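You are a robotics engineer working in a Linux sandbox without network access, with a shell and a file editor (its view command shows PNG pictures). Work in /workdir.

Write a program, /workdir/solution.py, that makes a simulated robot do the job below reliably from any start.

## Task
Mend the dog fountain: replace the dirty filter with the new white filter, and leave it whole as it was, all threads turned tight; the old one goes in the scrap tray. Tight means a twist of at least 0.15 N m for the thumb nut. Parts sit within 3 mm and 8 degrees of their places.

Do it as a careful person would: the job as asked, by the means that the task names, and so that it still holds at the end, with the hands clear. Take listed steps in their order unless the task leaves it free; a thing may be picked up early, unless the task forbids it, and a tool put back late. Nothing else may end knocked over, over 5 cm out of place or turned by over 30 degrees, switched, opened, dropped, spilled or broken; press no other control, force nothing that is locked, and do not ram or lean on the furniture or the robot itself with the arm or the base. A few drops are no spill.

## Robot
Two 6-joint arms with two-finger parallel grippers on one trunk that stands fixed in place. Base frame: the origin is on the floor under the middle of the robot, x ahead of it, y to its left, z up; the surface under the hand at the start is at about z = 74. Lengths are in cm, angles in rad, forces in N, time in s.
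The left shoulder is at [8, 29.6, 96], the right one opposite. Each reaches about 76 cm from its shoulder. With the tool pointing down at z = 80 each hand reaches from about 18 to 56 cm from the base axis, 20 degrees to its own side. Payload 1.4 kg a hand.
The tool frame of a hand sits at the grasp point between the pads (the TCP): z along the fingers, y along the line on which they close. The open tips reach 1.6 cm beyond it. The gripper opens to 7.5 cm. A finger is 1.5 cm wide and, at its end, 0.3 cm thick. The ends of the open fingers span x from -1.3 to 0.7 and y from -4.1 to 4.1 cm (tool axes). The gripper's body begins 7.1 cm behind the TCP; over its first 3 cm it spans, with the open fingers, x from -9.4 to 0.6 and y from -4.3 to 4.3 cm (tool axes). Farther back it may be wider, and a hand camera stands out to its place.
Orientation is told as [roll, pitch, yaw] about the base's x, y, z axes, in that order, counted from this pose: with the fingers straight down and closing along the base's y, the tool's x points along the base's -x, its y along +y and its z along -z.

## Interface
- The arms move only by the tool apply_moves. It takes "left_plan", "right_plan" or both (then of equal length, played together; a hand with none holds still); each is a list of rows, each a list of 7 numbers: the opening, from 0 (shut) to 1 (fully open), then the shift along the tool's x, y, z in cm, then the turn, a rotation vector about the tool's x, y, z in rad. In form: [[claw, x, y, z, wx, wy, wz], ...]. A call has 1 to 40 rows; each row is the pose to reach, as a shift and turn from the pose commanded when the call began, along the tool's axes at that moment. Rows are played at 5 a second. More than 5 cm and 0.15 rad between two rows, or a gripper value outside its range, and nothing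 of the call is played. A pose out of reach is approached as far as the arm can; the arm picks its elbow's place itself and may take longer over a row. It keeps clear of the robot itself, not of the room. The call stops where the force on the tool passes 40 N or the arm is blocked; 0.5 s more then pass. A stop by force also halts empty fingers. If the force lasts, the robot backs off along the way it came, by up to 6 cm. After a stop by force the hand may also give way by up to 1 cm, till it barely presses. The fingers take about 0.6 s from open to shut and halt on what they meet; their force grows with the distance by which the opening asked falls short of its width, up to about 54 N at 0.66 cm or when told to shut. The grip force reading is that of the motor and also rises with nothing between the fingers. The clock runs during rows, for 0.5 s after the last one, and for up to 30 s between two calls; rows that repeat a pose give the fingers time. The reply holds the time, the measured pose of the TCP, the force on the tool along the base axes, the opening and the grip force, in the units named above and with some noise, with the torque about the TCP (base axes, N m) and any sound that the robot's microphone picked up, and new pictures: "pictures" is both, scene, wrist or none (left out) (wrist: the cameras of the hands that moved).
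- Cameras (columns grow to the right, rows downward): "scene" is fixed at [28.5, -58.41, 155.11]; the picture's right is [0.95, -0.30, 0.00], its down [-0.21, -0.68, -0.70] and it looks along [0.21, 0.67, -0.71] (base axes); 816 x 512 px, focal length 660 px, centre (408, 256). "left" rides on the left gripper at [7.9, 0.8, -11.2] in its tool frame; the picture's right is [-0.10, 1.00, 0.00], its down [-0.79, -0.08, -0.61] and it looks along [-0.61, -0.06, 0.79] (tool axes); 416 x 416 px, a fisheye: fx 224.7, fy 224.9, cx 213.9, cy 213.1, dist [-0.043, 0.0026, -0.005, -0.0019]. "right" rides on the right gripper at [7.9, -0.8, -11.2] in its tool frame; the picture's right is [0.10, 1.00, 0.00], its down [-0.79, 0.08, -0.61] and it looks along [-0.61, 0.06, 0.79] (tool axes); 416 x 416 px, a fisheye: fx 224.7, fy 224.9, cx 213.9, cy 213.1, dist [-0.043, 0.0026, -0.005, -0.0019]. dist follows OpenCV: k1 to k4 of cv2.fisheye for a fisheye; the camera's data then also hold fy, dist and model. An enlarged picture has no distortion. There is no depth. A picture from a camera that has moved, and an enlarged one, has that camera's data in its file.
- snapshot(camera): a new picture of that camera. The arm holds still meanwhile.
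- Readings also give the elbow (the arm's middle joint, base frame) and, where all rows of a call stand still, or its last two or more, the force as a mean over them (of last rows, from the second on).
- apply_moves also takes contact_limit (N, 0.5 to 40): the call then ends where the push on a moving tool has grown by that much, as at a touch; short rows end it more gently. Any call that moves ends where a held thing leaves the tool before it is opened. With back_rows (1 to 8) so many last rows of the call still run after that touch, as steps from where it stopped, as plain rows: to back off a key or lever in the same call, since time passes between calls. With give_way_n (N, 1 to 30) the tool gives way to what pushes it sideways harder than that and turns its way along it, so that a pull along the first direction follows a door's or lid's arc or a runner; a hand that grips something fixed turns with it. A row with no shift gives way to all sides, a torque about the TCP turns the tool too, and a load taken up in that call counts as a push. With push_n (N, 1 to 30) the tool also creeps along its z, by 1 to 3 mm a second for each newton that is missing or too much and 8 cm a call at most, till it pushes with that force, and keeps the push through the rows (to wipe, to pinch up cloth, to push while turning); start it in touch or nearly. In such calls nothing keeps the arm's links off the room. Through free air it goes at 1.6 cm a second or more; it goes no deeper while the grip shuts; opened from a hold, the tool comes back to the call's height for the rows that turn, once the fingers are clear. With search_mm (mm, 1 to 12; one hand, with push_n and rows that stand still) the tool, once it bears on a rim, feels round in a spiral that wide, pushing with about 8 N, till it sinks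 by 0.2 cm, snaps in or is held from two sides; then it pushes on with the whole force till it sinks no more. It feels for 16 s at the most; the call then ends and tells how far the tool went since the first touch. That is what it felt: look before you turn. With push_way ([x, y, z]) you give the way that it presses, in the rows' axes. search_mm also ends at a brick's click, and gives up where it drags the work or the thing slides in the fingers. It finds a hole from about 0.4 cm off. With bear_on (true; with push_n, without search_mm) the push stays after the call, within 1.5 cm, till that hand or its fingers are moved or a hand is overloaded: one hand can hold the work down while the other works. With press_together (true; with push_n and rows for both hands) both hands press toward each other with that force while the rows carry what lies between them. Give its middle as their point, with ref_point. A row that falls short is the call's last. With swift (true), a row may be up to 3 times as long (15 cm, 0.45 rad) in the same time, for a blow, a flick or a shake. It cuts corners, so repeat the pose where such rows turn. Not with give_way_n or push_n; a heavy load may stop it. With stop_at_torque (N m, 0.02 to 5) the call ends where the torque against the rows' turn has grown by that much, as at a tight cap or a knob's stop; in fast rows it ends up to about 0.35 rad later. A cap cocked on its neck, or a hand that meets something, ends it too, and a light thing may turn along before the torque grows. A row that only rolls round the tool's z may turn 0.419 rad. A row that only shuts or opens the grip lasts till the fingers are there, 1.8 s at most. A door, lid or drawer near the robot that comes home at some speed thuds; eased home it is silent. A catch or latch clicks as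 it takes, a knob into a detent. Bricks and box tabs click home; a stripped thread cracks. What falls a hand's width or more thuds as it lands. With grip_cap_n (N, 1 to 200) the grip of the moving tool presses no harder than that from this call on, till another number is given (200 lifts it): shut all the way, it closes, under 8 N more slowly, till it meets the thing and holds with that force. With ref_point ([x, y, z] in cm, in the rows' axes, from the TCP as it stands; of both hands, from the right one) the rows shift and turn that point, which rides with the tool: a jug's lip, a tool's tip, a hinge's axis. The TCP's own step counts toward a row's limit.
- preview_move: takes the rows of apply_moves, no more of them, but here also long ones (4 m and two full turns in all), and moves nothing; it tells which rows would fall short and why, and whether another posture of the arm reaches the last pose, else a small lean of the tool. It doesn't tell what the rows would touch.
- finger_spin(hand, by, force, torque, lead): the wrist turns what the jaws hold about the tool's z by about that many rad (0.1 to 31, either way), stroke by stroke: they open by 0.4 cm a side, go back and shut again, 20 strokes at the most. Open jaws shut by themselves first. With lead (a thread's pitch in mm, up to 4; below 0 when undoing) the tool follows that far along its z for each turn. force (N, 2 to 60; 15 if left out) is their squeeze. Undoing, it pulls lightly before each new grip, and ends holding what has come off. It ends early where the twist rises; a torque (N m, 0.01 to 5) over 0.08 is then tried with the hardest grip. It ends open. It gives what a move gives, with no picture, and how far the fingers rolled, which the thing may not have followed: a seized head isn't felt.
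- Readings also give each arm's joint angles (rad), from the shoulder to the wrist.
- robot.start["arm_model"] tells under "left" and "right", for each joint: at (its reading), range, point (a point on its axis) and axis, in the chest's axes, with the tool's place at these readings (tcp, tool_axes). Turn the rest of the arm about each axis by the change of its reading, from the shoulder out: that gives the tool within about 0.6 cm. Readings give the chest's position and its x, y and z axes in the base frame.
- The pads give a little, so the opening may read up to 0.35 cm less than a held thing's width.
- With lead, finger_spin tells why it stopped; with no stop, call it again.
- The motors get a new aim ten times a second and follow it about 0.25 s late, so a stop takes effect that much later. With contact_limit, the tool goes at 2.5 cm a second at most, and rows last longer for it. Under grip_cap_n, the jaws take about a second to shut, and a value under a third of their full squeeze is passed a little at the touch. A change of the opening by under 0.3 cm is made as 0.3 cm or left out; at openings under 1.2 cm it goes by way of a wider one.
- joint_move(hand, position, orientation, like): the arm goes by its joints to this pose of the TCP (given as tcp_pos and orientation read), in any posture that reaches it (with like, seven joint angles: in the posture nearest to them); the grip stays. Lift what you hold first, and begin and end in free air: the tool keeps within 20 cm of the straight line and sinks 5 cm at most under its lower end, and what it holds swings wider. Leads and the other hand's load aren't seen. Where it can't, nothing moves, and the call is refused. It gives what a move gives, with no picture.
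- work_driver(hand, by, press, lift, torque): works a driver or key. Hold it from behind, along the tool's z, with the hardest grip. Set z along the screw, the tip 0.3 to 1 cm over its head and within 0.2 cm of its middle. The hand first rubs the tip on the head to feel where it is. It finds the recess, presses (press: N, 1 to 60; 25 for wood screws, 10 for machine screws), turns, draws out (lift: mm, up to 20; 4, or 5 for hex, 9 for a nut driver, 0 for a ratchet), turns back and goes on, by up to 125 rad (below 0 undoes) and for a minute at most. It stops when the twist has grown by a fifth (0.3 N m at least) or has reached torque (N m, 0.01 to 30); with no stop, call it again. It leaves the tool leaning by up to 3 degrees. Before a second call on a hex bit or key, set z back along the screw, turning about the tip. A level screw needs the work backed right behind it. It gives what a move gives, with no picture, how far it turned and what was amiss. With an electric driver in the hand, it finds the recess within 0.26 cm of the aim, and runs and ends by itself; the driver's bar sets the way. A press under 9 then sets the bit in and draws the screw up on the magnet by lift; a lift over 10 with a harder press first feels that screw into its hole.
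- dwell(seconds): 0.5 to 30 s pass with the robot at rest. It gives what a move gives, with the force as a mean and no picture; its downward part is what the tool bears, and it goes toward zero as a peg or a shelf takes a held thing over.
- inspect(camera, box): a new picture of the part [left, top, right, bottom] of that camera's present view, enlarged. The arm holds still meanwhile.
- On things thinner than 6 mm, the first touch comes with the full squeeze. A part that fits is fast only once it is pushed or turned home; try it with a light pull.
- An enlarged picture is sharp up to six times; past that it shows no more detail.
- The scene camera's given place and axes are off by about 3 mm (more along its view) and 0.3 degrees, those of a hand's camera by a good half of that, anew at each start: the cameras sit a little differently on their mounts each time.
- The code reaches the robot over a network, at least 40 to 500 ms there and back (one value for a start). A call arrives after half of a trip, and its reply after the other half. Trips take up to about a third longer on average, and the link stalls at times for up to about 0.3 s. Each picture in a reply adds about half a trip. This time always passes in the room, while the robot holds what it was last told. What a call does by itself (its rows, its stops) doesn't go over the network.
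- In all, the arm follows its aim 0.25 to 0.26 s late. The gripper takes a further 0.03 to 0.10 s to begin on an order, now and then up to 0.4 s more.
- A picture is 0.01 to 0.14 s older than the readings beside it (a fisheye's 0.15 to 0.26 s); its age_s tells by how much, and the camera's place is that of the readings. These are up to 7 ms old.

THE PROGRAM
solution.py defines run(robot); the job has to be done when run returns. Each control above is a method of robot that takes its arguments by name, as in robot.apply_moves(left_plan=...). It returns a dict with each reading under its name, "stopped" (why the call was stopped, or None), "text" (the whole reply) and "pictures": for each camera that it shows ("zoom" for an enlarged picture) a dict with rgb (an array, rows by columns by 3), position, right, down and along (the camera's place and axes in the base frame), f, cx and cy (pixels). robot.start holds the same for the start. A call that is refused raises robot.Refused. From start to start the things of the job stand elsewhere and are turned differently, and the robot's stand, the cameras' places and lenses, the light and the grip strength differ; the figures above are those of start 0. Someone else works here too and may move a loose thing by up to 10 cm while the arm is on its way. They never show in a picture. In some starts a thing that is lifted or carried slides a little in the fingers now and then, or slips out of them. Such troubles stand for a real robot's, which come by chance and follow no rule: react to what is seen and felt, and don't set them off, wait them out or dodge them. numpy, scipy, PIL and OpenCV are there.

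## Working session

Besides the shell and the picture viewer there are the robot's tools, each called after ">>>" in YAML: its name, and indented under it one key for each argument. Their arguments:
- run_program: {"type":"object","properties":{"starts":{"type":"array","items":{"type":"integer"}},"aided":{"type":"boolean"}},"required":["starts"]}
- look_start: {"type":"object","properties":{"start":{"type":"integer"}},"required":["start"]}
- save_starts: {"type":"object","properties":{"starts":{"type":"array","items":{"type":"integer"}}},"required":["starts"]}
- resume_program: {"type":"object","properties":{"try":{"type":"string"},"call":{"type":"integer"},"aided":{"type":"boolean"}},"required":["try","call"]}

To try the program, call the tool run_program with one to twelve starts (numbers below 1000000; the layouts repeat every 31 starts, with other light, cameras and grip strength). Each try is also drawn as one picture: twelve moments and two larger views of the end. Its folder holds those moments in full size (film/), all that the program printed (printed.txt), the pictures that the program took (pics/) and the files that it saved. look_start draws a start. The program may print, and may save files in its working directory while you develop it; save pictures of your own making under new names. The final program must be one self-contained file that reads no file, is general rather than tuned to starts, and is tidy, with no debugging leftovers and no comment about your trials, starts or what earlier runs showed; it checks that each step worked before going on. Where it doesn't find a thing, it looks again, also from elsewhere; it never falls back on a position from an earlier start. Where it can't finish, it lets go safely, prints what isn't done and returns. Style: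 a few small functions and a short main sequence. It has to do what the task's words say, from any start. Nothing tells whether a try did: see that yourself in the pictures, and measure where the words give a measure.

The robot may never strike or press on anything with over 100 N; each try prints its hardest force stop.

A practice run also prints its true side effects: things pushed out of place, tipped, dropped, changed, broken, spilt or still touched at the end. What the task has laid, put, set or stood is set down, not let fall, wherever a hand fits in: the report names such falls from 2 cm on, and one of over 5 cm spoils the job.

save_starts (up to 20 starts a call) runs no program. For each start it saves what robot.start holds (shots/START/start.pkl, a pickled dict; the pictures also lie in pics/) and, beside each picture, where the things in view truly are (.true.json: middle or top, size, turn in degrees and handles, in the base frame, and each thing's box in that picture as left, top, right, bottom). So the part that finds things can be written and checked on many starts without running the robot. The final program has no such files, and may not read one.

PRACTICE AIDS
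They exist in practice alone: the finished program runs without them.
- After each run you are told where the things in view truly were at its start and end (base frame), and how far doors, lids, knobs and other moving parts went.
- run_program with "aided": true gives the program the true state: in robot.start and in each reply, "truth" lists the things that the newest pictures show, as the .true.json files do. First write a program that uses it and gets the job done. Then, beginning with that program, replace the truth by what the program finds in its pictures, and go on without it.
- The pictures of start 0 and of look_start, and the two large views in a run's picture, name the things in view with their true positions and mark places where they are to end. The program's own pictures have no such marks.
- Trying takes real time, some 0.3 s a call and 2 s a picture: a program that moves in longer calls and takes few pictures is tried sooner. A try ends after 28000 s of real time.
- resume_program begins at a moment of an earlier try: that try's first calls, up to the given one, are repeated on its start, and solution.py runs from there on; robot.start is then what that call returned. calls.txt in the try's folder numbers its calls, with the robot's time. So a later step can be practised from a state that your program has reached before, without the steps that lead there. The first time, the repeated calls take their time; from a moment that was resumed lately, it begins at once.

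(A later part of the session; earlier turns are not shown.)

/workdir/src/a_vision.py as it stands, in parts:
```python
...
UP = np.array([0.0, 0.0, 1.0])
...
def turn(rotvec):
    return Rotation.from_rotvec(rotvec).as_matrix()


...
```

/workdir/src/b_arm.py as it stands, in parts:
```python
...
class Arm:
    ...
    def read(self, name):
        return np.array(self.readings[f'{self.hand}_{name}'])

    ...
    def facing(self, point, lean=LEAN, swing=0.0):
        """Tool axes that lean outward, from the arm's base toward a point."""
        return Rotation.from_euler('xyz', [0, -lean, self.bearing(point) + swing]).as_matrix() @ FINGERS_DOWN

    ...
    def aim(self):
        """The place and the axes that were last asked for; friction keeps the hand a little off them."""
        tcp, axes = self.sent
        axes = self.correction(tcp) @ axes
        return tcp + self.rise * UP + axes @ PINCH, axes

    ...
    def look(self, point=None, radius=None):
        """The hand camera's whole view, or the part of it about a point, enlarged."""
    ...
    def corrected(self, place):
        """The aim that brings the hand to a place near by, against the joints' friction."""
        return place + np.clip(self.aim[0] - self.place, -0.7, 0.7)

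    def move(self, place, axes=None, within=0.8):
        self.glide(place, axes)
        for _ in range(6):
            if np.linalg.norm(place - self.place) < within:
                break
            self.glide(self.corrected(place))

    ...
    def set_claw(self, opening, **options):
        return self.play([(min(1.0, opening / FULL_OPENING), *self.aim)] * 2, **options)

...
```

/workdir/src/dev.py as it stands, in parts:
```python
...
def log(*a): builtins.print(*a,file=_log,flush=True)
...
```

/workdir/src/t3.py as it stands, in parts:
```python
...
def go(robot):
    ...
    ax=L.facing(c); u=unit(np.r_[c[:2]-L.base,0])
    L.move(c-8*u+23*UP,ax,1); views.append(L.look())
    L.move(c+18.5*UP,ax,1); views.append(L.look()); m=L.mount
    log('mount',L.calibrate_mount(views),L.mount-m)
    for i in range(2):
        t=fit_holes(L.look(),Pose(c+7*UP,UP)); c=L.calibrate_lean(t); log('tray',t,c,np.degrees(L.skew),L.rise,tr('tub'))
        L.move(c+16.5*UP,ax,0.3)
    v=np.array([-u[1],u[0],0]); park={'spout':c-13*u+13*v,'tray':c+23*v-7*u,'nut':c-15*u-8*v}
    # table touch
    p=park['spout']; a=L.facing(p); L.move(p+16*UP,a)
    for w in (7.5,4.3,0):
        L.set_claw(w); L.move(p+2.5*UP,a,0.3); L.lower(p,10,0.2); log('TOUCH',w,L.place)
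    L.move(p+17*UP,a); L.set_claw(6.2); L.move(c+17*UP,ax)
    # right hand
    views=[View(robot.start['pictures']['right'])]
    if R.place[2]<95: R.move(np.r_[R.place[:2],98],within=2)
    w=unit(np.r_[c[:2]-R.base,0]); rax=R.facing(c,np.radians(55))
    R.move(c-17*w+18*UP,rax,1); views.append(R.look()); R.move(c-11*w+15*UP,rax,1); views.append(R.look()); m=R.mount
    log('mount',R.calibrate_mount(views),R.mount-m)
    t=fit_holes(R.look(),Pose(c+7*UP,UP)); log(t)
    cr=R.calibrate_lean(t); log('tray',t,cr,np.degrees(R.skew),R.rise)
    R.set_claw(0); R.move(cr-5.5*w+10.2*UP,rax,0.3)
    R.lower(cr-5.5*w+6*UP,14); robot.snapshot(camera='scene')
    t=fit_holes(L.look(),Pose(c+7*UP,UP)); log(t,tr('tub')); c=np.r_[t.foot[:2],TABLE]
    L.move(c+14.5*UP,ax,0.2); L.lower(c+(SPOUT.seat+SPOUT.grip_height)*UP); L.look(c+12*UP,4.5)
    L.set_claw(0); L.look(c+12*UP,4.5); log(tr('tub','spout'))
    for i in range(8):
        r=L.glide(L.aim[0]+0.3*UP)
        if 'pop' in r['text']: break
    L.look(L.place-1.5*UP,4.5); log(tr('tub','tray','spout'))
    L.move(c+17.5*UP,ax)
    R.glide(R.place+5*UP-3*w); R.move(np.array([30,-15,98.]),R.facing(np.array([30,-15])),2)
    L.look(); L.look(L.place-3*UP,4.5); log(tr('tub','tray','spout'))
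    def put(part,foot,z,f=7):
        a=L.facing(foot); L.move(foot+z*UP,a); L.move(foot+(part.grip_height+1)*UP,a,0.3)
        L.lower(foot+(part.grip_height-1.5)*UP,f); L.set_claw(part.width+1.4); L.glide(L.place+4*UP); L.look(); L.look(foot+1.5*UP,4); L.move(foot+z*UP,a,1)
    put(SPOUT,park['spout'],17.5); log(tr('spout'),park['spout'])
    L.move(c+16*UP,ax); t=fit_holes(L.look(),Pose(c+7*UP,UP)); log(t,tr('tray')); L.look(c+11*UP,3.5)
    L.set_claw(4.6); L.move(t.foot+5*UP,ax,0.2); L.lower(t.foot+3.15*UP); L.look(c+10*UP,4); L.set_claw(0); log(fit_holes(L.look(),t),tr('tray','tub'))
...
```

```bash
cd /workdir && head -115 runs/015_start0/log.txt | cut -c1-170
```

```text
  #1 t3 l go/move [48.32 19.85 97.01] [ -0.2 -24.6 -12.8] F [-1.8 -0.1  1.2] Tz 0.04 w 7.5  
  #3 t5 l go/move [56.55 17.97 92.68] [ -0.1 -25.4 -12.8] F [-8.5  2.4 -2.7] Tz 0.02 w 7.5  
mount True [0.08 0.07 0.2 ]
tray Pose(foot=array([56.08, 18.05, 79.99]), axis=array([ 0.07, -0.  ,  1.  ])) [56.95 18.01 74.  ] [ 0.71 -3.83  0.  ] 1.0141527703699182 tub [56.4, 17.9] z74.0 y-123 t0
  #6 t7 l go/move [57.22 18.02 90.74] [  0.1 -25.6 -12.9] F [-9.4  0.7 -1.5] Tz 0.03 w 7.5  
  #7 t8 l go/move [56.5  18.15 89.98] [  0.  -24.2 -12.9] F [ 8.5 -2.1  0.7] Tz 0.02 w 7.5  
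  #8 t9 l go/move [57.39 17.89 90.97] [  0.1 -25.8 -12.9] F [-8.9  1.5 -1.4] Tz 0.04 w 7.5  
  #9 t10 l go/move [56.48 18.15 90.02] [  0.  -24.2 -12.9] F [ 8.9 -1.9  0. ] Tz 0.05 w 7.5  
  #10 t11 l go/move [57.35 17.86 90.98] [  0.  -25.6 -13. ] F [-10.2   2.7  -2.7] Tz 0.05 w 7.5  
  #11 t12 l go/move [56.54 18.16 90.  ] [  0.2 -24.2 -12.9] F [ 8.1 -2.7  1.1] Tz 0.04 w 7.5  
  #12 t13 l go/move [57.34 17.93 91.02] [  0.  -25.6 -13. ] F [-9.3  2.9 -1.8] Tz 0.03 w 7.5  
tray Pose(foot=array([56.91, 18.03, 81.12]), axis=array([ 0., -0.,  1.])) [56.94 18.01 74.  ] [ 0.66 -4.    0.  ] 0.8966020520842619 tub [56.4, 17.9] z74.0 y-123 t0
  #14 t14 l go/move [56.8  18.13 90.32] [  0.1 -24.7 -13. ] F [ 5.1 -1.8  0.9] Tz 0.03 w 7.5  
  #15 t18 l go/move [47.11 33.74 89.89] [  0.2 -24.1   5.4] F [5.5 0.5 1.2] Tz 0.08 w 7.5  
  #16 t18 l go/set_claw [47.11 33.73 89.89] [  0.2 -24.2   5.4] F [ 4.6 -0.8  0.7] Tz 0.05 w 7.5  
  #17 t21 l go/move [47.22 33.78 76.66] [  0.2 -24.6   5.3] F [-1.3  0.1  1.7] Tz 0.03 w 7.5  
  #18 t22 l go/lower [47.22 33.71 76.43] [  0.2 -24.5   5.2] F [-2.6 -1.   2.7] Tz -0.01 w 7.5  
  #19 t23 l go/lower [47.22 33.69 76.19] [  0.2 -24.4   5.2] F [-4.  -1.4  1.8] Tz 0.05 w 7.5  
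  #20 t24 l go/lower [47.33 33.65 75.92] [  0.2 -24.4   5.1] F [-4.5 -0.7  2.1] Tz 0.01 w 7.5  
  #21 t25 l go/lower [47.38 33.75 75.79] [  0.2 -24.4   5.2] F [-4.6 -0.6  0.7] Tz 0.02 w 7.5  
  #22 t26 l go/lower [47.53 33.67 75.66] [  0.2 -24.7   5.1] F [ 0.  -0.3  2.6] Tz -0.01 w 7.5  
  #23 t27 l go/lower [47.31 33.66 75.4 ] [  0.2 -24.7   5.2] F [-0.1 -0.4  2.3] Tz 0.02 w 7.5  
  #24 t28 l go/lower [47.3  33.65 75.25] [  0.2 -24.7   5.1] F [-2.4  0.7  2.3] Tz -0.04 w 7.5  
  #25 t29 l go/lower [47.3  33.68 75.17] [  0.3 -24.6   5.2] F [-6.9 -0.4  7.8] Tz 0.11 w 7.48  
  #26 t30 l go/lower [47.28 33.77 75.13] [  0.5 -24.4   5.2] F [-7.9 -1.8 12.4] Tz 0.12 w 7.48  
TOUCH 7.5 [47.28 33.77 75.13]
  #27 t31 l go/set_claw [47.38 33.78 75.13] [  0.5 -24.6   5.2] F [-4.7 -1.1 12.5] Tz 0.06 w 4.37  
  #28 t33 l go/move [47.42 33.79 76.33] [  0.3 -25.    5.3] F [ 1.   0.3 -3.5] Tz 0.01 w 4.28  
  #29 t34 l go/lower [47.33 33.76 76.26] [  0.3 -24.8   5.3] F [ 2.9 -0.3 -0.7] Tz 0.02 w 4.28  
  #30 t35 l go/lower [47.17 33.69 76.18] [  0.3 -24.6   5.2] F [ 3.   0.6 -0.4] Tz 0.0 w 4.28  
  #31 t36 l go/lower [47.19 33.67 75.99] [  0.3 -24.4   5.2] F [-3.7 -0.3  1. ] Tz -0.01 w 4.28  
  #32 t37 l go/lower [47.31 33.67 75.75] [  0.3 -24.4   5.2] F [-3.8 -0.7  2.1] Tz -0.02 w 4.28  
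  #33 t38 l go/lower [47.34 33.71 75.61] [  0.3 -24.4   5.2] F [-4.3 -0.9  2.5] Tz -0.01 w 4.28  
  #34 t39 l go/lower [47.38 33.71 75.44] [  0.3 -24.4   5.2] F [-4.7 -1.   1.3] Tz 0.04 w 4.28  
  #35 t40 l go/lower [47.45 33.67 75.27] [  0.3 -24.6   5.1] F [-0.4 -0.2  2.3] Tz -0.01 w 4.28  
  #36 t41 l go/lower [47.35 33.69 75.17] [  0.3 -24.6   5.2] F [0.2 0.7 6.2] Tz 0.02 w 4.29  
  #37 t42 l go/lower [47.33 33.7  75.12] [  0.3 -24.6   5.2] F [-1.4 -1.1 10.8] Tz 0.0 w 4.28  
TOUCH 4.3 [47.33 33.7  75.12]
  #38 t43 l go/set_claw [47.53 33.78 75.1 ] [  0.5 -25.2   5.1] F [-1.7 -0.3  9. ] Tz -0.02 w 0.0  
  #39 t44 l go/move [47.34 33.81 76.32] [  0.3 -25.1   5.3] F [ 0.5 -0.6 -2.9] Tz -0.01 w 0.0  
  #40 t45 l go/lower [47.33 33.75 76.32] [  0.3 -25.    5.2] F [-2.9 -0.2  0.3] Tz 0.02 w 0.0  
  #41 t46 l go/lower [47.31 33.65 76.22] [  0.3 -24.9   5.1] F [-2.9 -1.3  2.7] Tz 0.03 w 0.0  
  #42 t47 l go/lower [47.21 33.67 76.05] [  0.3 -24.7   5.1] F [-2.1 -0.1  2.7] Tz 0.01 w 0.0  
  #43 t48 l go/lower [47.23 33.71 75.8 ] [  0.2 -24.6   5.2] F [-2.6 -0.4  1.5] Tz -0.02 w 0.0  
  #44 t49 l go/lower [47.31 33.65 75.6 ] [  0.3 -24.6   5.1] F [-2.5  0.4  2.1] Tz 0.02 w 0.0  
  #45 t50 l go/lower [47.38 33.7  75.43] [  0.3 -24.6   5.1] F [-4.1 -0.3  1.6] Tz 0.02 w 0.0  
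  #46 t51 l go/lower [47.48 33.72 75.25] [  0.3 -24.7   5.1] F [-1.5 -0.6  2.4] Tz -0.01 w 0.0  
  #47 t52 l go/lower [47.4  33.69 75.14] [  0.3 -24.9   5.1] F [0.3 0.3 8.4] Tz -0.03 w 0.0  
  #48 t53 l go/lower [47.39 33.69 75.11] [  0.3 -24.9   5.1] F [-0.2 -0.4 11.2] Tz 0.02 w 0.0  
TOUCH 0 [47.39 33.69 75.11]
  #49 t56 l go/move [47.44 33.81 90.79] [  0.3 -25.1   5.3] F [-0.5 -0.5 -3.9] Tz 0.04 w 0.0  
  #50 t58 l go/set_claw [47.43 33.75 90.91] [  0.2 -25.1   5.3] F [ 4.1  0.4 -1. ] Tz 0.04 w 6.22  
  #51 t61 l go/move [57.16 18.02 91.16] [ -0.2 -25.6 -12.9] F [-9.8  2.3 -1.7] Tz 0.04 w 6.22  
  #52 t64 r go/move [44.48  6.18 92.  ] [  0.1 -54.7  42.5] F [-0.4  0.6  2.6] Tz -0.08 w 7.5  
  #54 t66 r go/move [48.92 10.44 89.17] [  0.1 -55.4  42.6] F [-4.8 -4.4  1.1] Tz -0.07 w 7.5  
mount True [-0.26  0.04  0.11]
Pose(foot=array([57.  , 18.12, 80.66]), axis=array([ 0.02, -0.01,  1.  ]))
tray Pose(foot=array([57.  , 18.12, 80.66]), axis=array([ 0.02, -0.01,  1.  ])) [57.14 18.06 74.  ] [-0.9  -0.39  0.  ] 0.26839701638505176
  #57 t68 r go/set_claw [49.04 10.51 89.56] [ -1.4 -55.9  43.9] F [-4.6 -4.7 -0.3] Tz -0.06 w 0.0  
  #58 t70 r go/move [53.1  14.29 84.32] [ -0.5 -55.1  43.4] F [-7.5 -6.3  1. ] Tz -0.06 w 0.0  
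  #59 t71 r go/lower [53.07 14.27 83.94] [ -0.5 -54.8  43.5] F [-5.2 -5.7  1.9] Tz -0.04 w 0.0  
  #60 t72 r go/lower [53.09 14.16 83.59] [ -0.4 -54.5  43.5] F [-3.6 -3.6  1.4] Tz -0.06 w 0.0  
  #61 t73 r go/lower [53.05 14.24 83.22] [ -0.4 -54.4  43.4] F [-5.9 -5.   1.9] Tz 0.0 w 0.0  
  #62 t74 r go/lower [53.19 14.35 83.15] [ -0.4 -54.6  43.4] F [-6.2 -5.5  3. ] Tz 0.01 w 0.0  
  #63 t75 r go/lower [53.31 14.42 83.16] [ -0.5 -55.   43.4] F [-1.2 -0.7  3.1] Tz 0.01 w 0.0  
  #64 t76 r go/lower [53.4  14.51 83.12] [ -0.4 -56.   43.4] F [-4.5 -4.6  6.3] Tz -0.05 w 0.0  
  #65 t77 r go/lower [53.36 14.51 83.11] [ -0.4 -56.8  43.5] F [-0.2  0.2  5.8] Tz -0.02 w 0.0  
  #66 t78 r go/lower [53.33 14.49 83.08] [ -0.5 -57.8  43.5] F [0.5 0.6 6.1] Tz -0.01 w 0.0  
  #67 t79 r go/lower [53.31 14.49 83.04] [ -0.4 -58.5  43.6] F [0.8 1.6 6.9] Tz -0.04 w 0.0  
  #68 t80 r go/lower [53.34 14.41 82.99] [ -0.4 -58.8  43.5] F [-1.4 -0.4  8.8] Tz -0.04 w 0.0  
  #69 t81 r go/lower [53.32 14.44 82.92] [ -0.4 -59.   43.5] F [-2.3 -2.9 10.7] Tz -0.07 w 0.0  
  #70 t82 r go/lower [53.29 14.48 82.83] [ -0.5 -59.   43.6] F [-11.1  -9.9  13. ] Tz -0.04 w 0.0  
  #71 t83 r go/lower [53.31 14.47 82.74] [ -0.4 -59.   43.5] F [-8.7 -7.6 17.2] Tz -0.01 w 0.0  
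Pose(foot=array([57.1 , 17.94, 81.  ]), axis=array([-0.,  0.,  1.])) tub [56.4, 17.9] z74.0 y-123 t0
  #73 t85 l go/move [57.08 18.33 89.02] [  0.5 -25.  -13.4] F [-0.8  2.4  6. ] Tz -0.11 w 6.21  
  #74 t86 l go/move [57.28 18.05 88.92] [  0.3 -25.5 -13.6] F [-0.2  4.5 11.8] Tz -0.17 w 6.19  
  #75 t87 l go/move [57.47 17.9  88.84] [  0.2 -26.3 -13.6] F [ 3.9  5.8 15.2] Tz -0.24 w 6.17  
  #76 t88 l go/move [57.53 17.87 88.88] [  0.1 -27.3 -13.4] F [ 5.4  6.5 14.7] Tz -0.23 w 6.17  
  #77 t89 l go/move [57.55 17.88 88.91] [  0.1 -27.8 -13.3] F [ 4.8  5.5 14.2] Tz -0.24 w 6.17  
  #78 t90 l go/move [57.56 17.88 88.91] [  0.1 -27.8 -13.3] F [ 5.   6.4 13.7] Tz -0.23 w 6.17  
  #79 t91 l go/move [57.59 17.91 88.92] [  0.1 -27.9 -13.2] F [ 5.4  5.2 14. ] Tz -0.2 w 6.17  
  #80 t92 l go/lower [57.6  17.93 88.87] [  0.1 -28.1 -13.1] F [ 5.   4.5 15.2] Tz -0.21 w 6.17  
  #82 t94 l go/set_claw [57.68 17.59 88.6 ] [  0.1 -28.3 -13.3] F [-5.9  2.4  5.9] Tz 0.01 w 0.0  
tub [56.5, 18.0] z74.0 y-123 t0 | spout [56.5, 18.0] z84.5 y-123 t0
  #84 t95 l go [57.7  17.61 88.65] [  0.1 -28.3 -13.3] F [-4.   1.6  6.6] Tz 0.06 w 0.0  
  #85 t96 l go [57.52 17.64 88.72] [  0.1 -27.8 -13.3] F [-6.3  1.2  1.2] Tz -0.02 w 0.0  
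  #86 t97 l go [57.2  17.72 88.8 ] [  0.1 -26.9 -13.3] F [-7.   1.5 -0.5] Tz 0.05 w 0.0  
  #87 t98 l go [56.7  17.81 88.88] [  0.1 -25.6 -13.4] F [-7.7  2.7 -1. ] Tz 0.05 w 0.0  
  #88 t99 l go [56.54 17.72 88.93] [  0.2 -25.4 -13.5] F [-4.6  1.1 -2.3] Tz -0.01 w 0.0  
  #89 t100 l go [56.65 17.69 89.3 ] [  0.2 -25.5 -13.5] F [-5.7  1.3 -1.6] Tz 0.0 w 0.0  
  #90 t101 l go [56.65 17.7  89.61] [  0.2 -25.5 -13.5] F [-6.1  1.4 -1.5] Tz -0.03 w 0.0  
  #91 t102 l go [56.66 17.69 89.89] [  0.2 -25.5 -13.5] F [-3.6  1.9 -2. ] Tz -0.01 w 0.0  
tub [56.5, 18.0] z74.0 y-123 t0 | tray [56.6, 18.1] z81.0 y-123 t0 | spout [56.5, 18.0] z84.5 y-123 t0
  #93 t103 l go/move [57.29 17.94 91.67] [  0.1 -25.8 -13.1] F [-9.4  1.3 -1.4] Tz 0.05 w 0.0  
  #94 t105 r go [51.27 12.89 87.74] [  0.9 -55.4  42.8] F [ 4.6  3.9 -1.9] Tz 0.03 w 0.0  
  #95 t110 r go/move [ 30.16 -14.92  98.03] [ -0.1 -25.3  31.6] F [ 0.4  1.5 -0.1] Tz -0.04 w 0.0  
tub [56.5, 18.0] z74.0 y-123 t0 | tray [56.5, 18.1] z81.0 y-123 t0 | spout [56.5, 18.0] z84.5 y-123 t0
  #98 t114 l go/put/move [47.21 33.79 91.31] [  0.1 -24.3   5.5] F [ 5.5 -0.1  1.4] Tz 0.09 w 0.0  
  #99 t116 l go/put/move [47.21 33.78 78.16] [  0.1 -24.7   5.3] F [-0.5 -0.1  2.3] Tz 0.07 w 0.0  
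  #100 t117 l go/put/lower [47.28 33.68 77.84] [  0.1 -24.7   5.2] F [-2.5 -0.8  1.5] Tz 0.02 w 0.0  
  #101 t118 l go/put/lower [47.37 33.71 77.58] [  0.1 -24.8   5.2] F [-0.7 -0.8  3.1] Tz 0.03 w 0.0  
  #102 t119 l go/put/lower [47.42 33.72 77.2 ] [  0.1 -24.8   5.2] F [-1.   0.   1.6] Tz -0.02 w 0.0  
  #103 t120 l go/put/lower [47.36 33.68 76.93] [  0.1 -24.8   5.1] F [0.7 0.2 1.6] Tz 0.0 w 0.0  
  #104 t122 l go/put/lower [47.33 33.65 76.67] [  0.1 -24.9   5.1] F [-0.5  1.2  2.4] Tz -0.01 w 0.0  
  #105 t122 l go/put/lower [47.27 33.64 76.33] [  0.1 -24.8   5.1] F [ 0.8 -0.4  1.7] Tz -0.01 w 0.0  
  #106 t124 l go/put/lower [47.28 33.71 75.97] [  0.1 -24.7   5.2] F [-2.9  0.1  1.2] Tz -0.02 w 0.0  
  #107 t124 l go/put/lower [47.35 33.72 75.79] [  0.1 -24.8   5.2] F [-1.3  0.4  1.5] Tz 0.0 w 0.0  
  #108 t126 l go/put/lower [47.39 33.66 75.53] [  0.1 -24.8   5.1] F [-1.9  0.2  1.8] Tz -0.01 w 0.0  
  #109 t127 l go/put/set_claw [47.34 33.62 75.4 ] [  0.1 -24.8   5.1] F [ 0.  -0.2  1.5] Tz 0.03 w 6.04  
  #110 t128 l go/put [47.42 33.76 79.21] [  0.1 -25.3   5.2] F [ 0.9 -0.4 -3.1] Tz 0.0 w 6.04  
  #113 t131 l go/put/move [47.48 33.76 91.23] [  0.1 -25.2   5.3] F [ 0.5 -0.8 -2.8] Tz 0.01 w 6.04  
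spout [56.5, 18.0] z84.5 y-123 t0 [47.33 33.68 74.  ]
  #114 t134 l go/move [57.32 17.96 90.26] [ -0.2 -25.4 -12.9] F [-8.7  2.4 -1.2] Tz 0.04 w 6.04  
Pose(foot=array([57.1 , 18.01, 81.03]), axis=array([-0., -0.,  1.])) tray [56.5, 18.1] z81.0 y-123 t0
  #117 t136 l go/set_claw [57.29 18.   90.25] [ -0.2 -25.4 -13. ] F [ 0.1 -0.5  1.1] Tz 0.04 w 4.65  
```

```bash
cd /workdir && python3 - <<'EOF'
s=open('src/b_arm.py').read()
s=s.replace("""        return place + np.clip(self.aim[0] - self.place, -0.7, 0.7)
""","""        return place + np.clip(self.aim[0] - place + 0.5 * (place - self.place), -0.7, 0.7)
""")
open('src/b_arm.py','w').write(s)
s=open('src/t3.py').read()
a=s.index("    # table touch"); b=s.index("    # right hand")
s=s[:a]+"    L.set_claw(6.2); L.move(c+17*UP,ax)\n"+s[b:]
s=s.replace("rax=R.facing(c,np.radians(55))","rax=R.facing(c,np.radians(55))@turn([0,0,np.pi/2]); log('cam side',rax[:,0])")
s=s.replace("6*UP,14)","6*UP,11)")
s=s.replace("    L.set_claw(0); L.look(c+12*UP,4.5);","    L.set_claw(0); assert L.read('grip_width')>4; L.look(c+12*UP,4.5);")
s=s.replace("        if 'pop' in r['text']: break\n","        if 'pop' in r['text']: break\n    else: assert 0\n")
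s=s.replace("for i in range(8):","for i in range(10):")
open('src/t3.py','w').write(s)
EOF
cat src/a_vision.py src/b_arm.py src/dev.py src/t3.py > solution.py
```

```text
(no output)
```

>>> run_program:
  starts: [0]
  aided: true

```text
start 0: the program ran to its end; ended at 330 s after 269 calls; force stops 0; side effects: none; picture: runs/016_start0/film.png
truly, at the start (base frame, cm): fountain tub middle [56.4, 17.9, 80.3], turned -123.0 degrees; white filter middle [33.4, -6.8, 75.5], turned 62.0 degrees; steel drinking tray middle [56.4, 17.9, 82.7], turned -123.0 degrees; fountain spout middle [56.4, 17.9, 86.1], turned -123.0 degrees; scrap top [48.8, -15.4, 74.4], turned -51.0 degrees; china owl middle [48.5, -1.0, 78.6], turned -79.0 degrees; scrap tray middle [48.8, -15.4, 75.5], turned -51.0 degrees; china duck middle [36.5, 56.9, 77.6], turned -86.0 degrees
truly, at the end (base frame, cm): fountain tub middle [52.5, 12.1, 80.3], turned -56.0 degrees; white filter middle [33.4, -6.8, 75.5], turned 62.0 degrees; steel drinking tray middle [55.0, 42.2, 75.7], turned -100.0 degrees; thumb nut middle [52.5, 12.1, 81.9], turned 19.0 degrees; fountain spout middle [45.6, 32.5, 75.5], turned -109.0 degrees; dirty filter middle [52.4, 12.2, 79.1], turned 167.0 degrees; scrap top [48.8, -15.4, 74.4], turned -51.0 degrees; china owl middle [48.5, -1.0, 78.6], turned -79.0 degrees; scrap tray middle [48.8, -15.4, 75.5], turned -51.0 degrees; fountain leaflet middle [83.5, 22.3, 87.3], turned -86.0 degrees
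```

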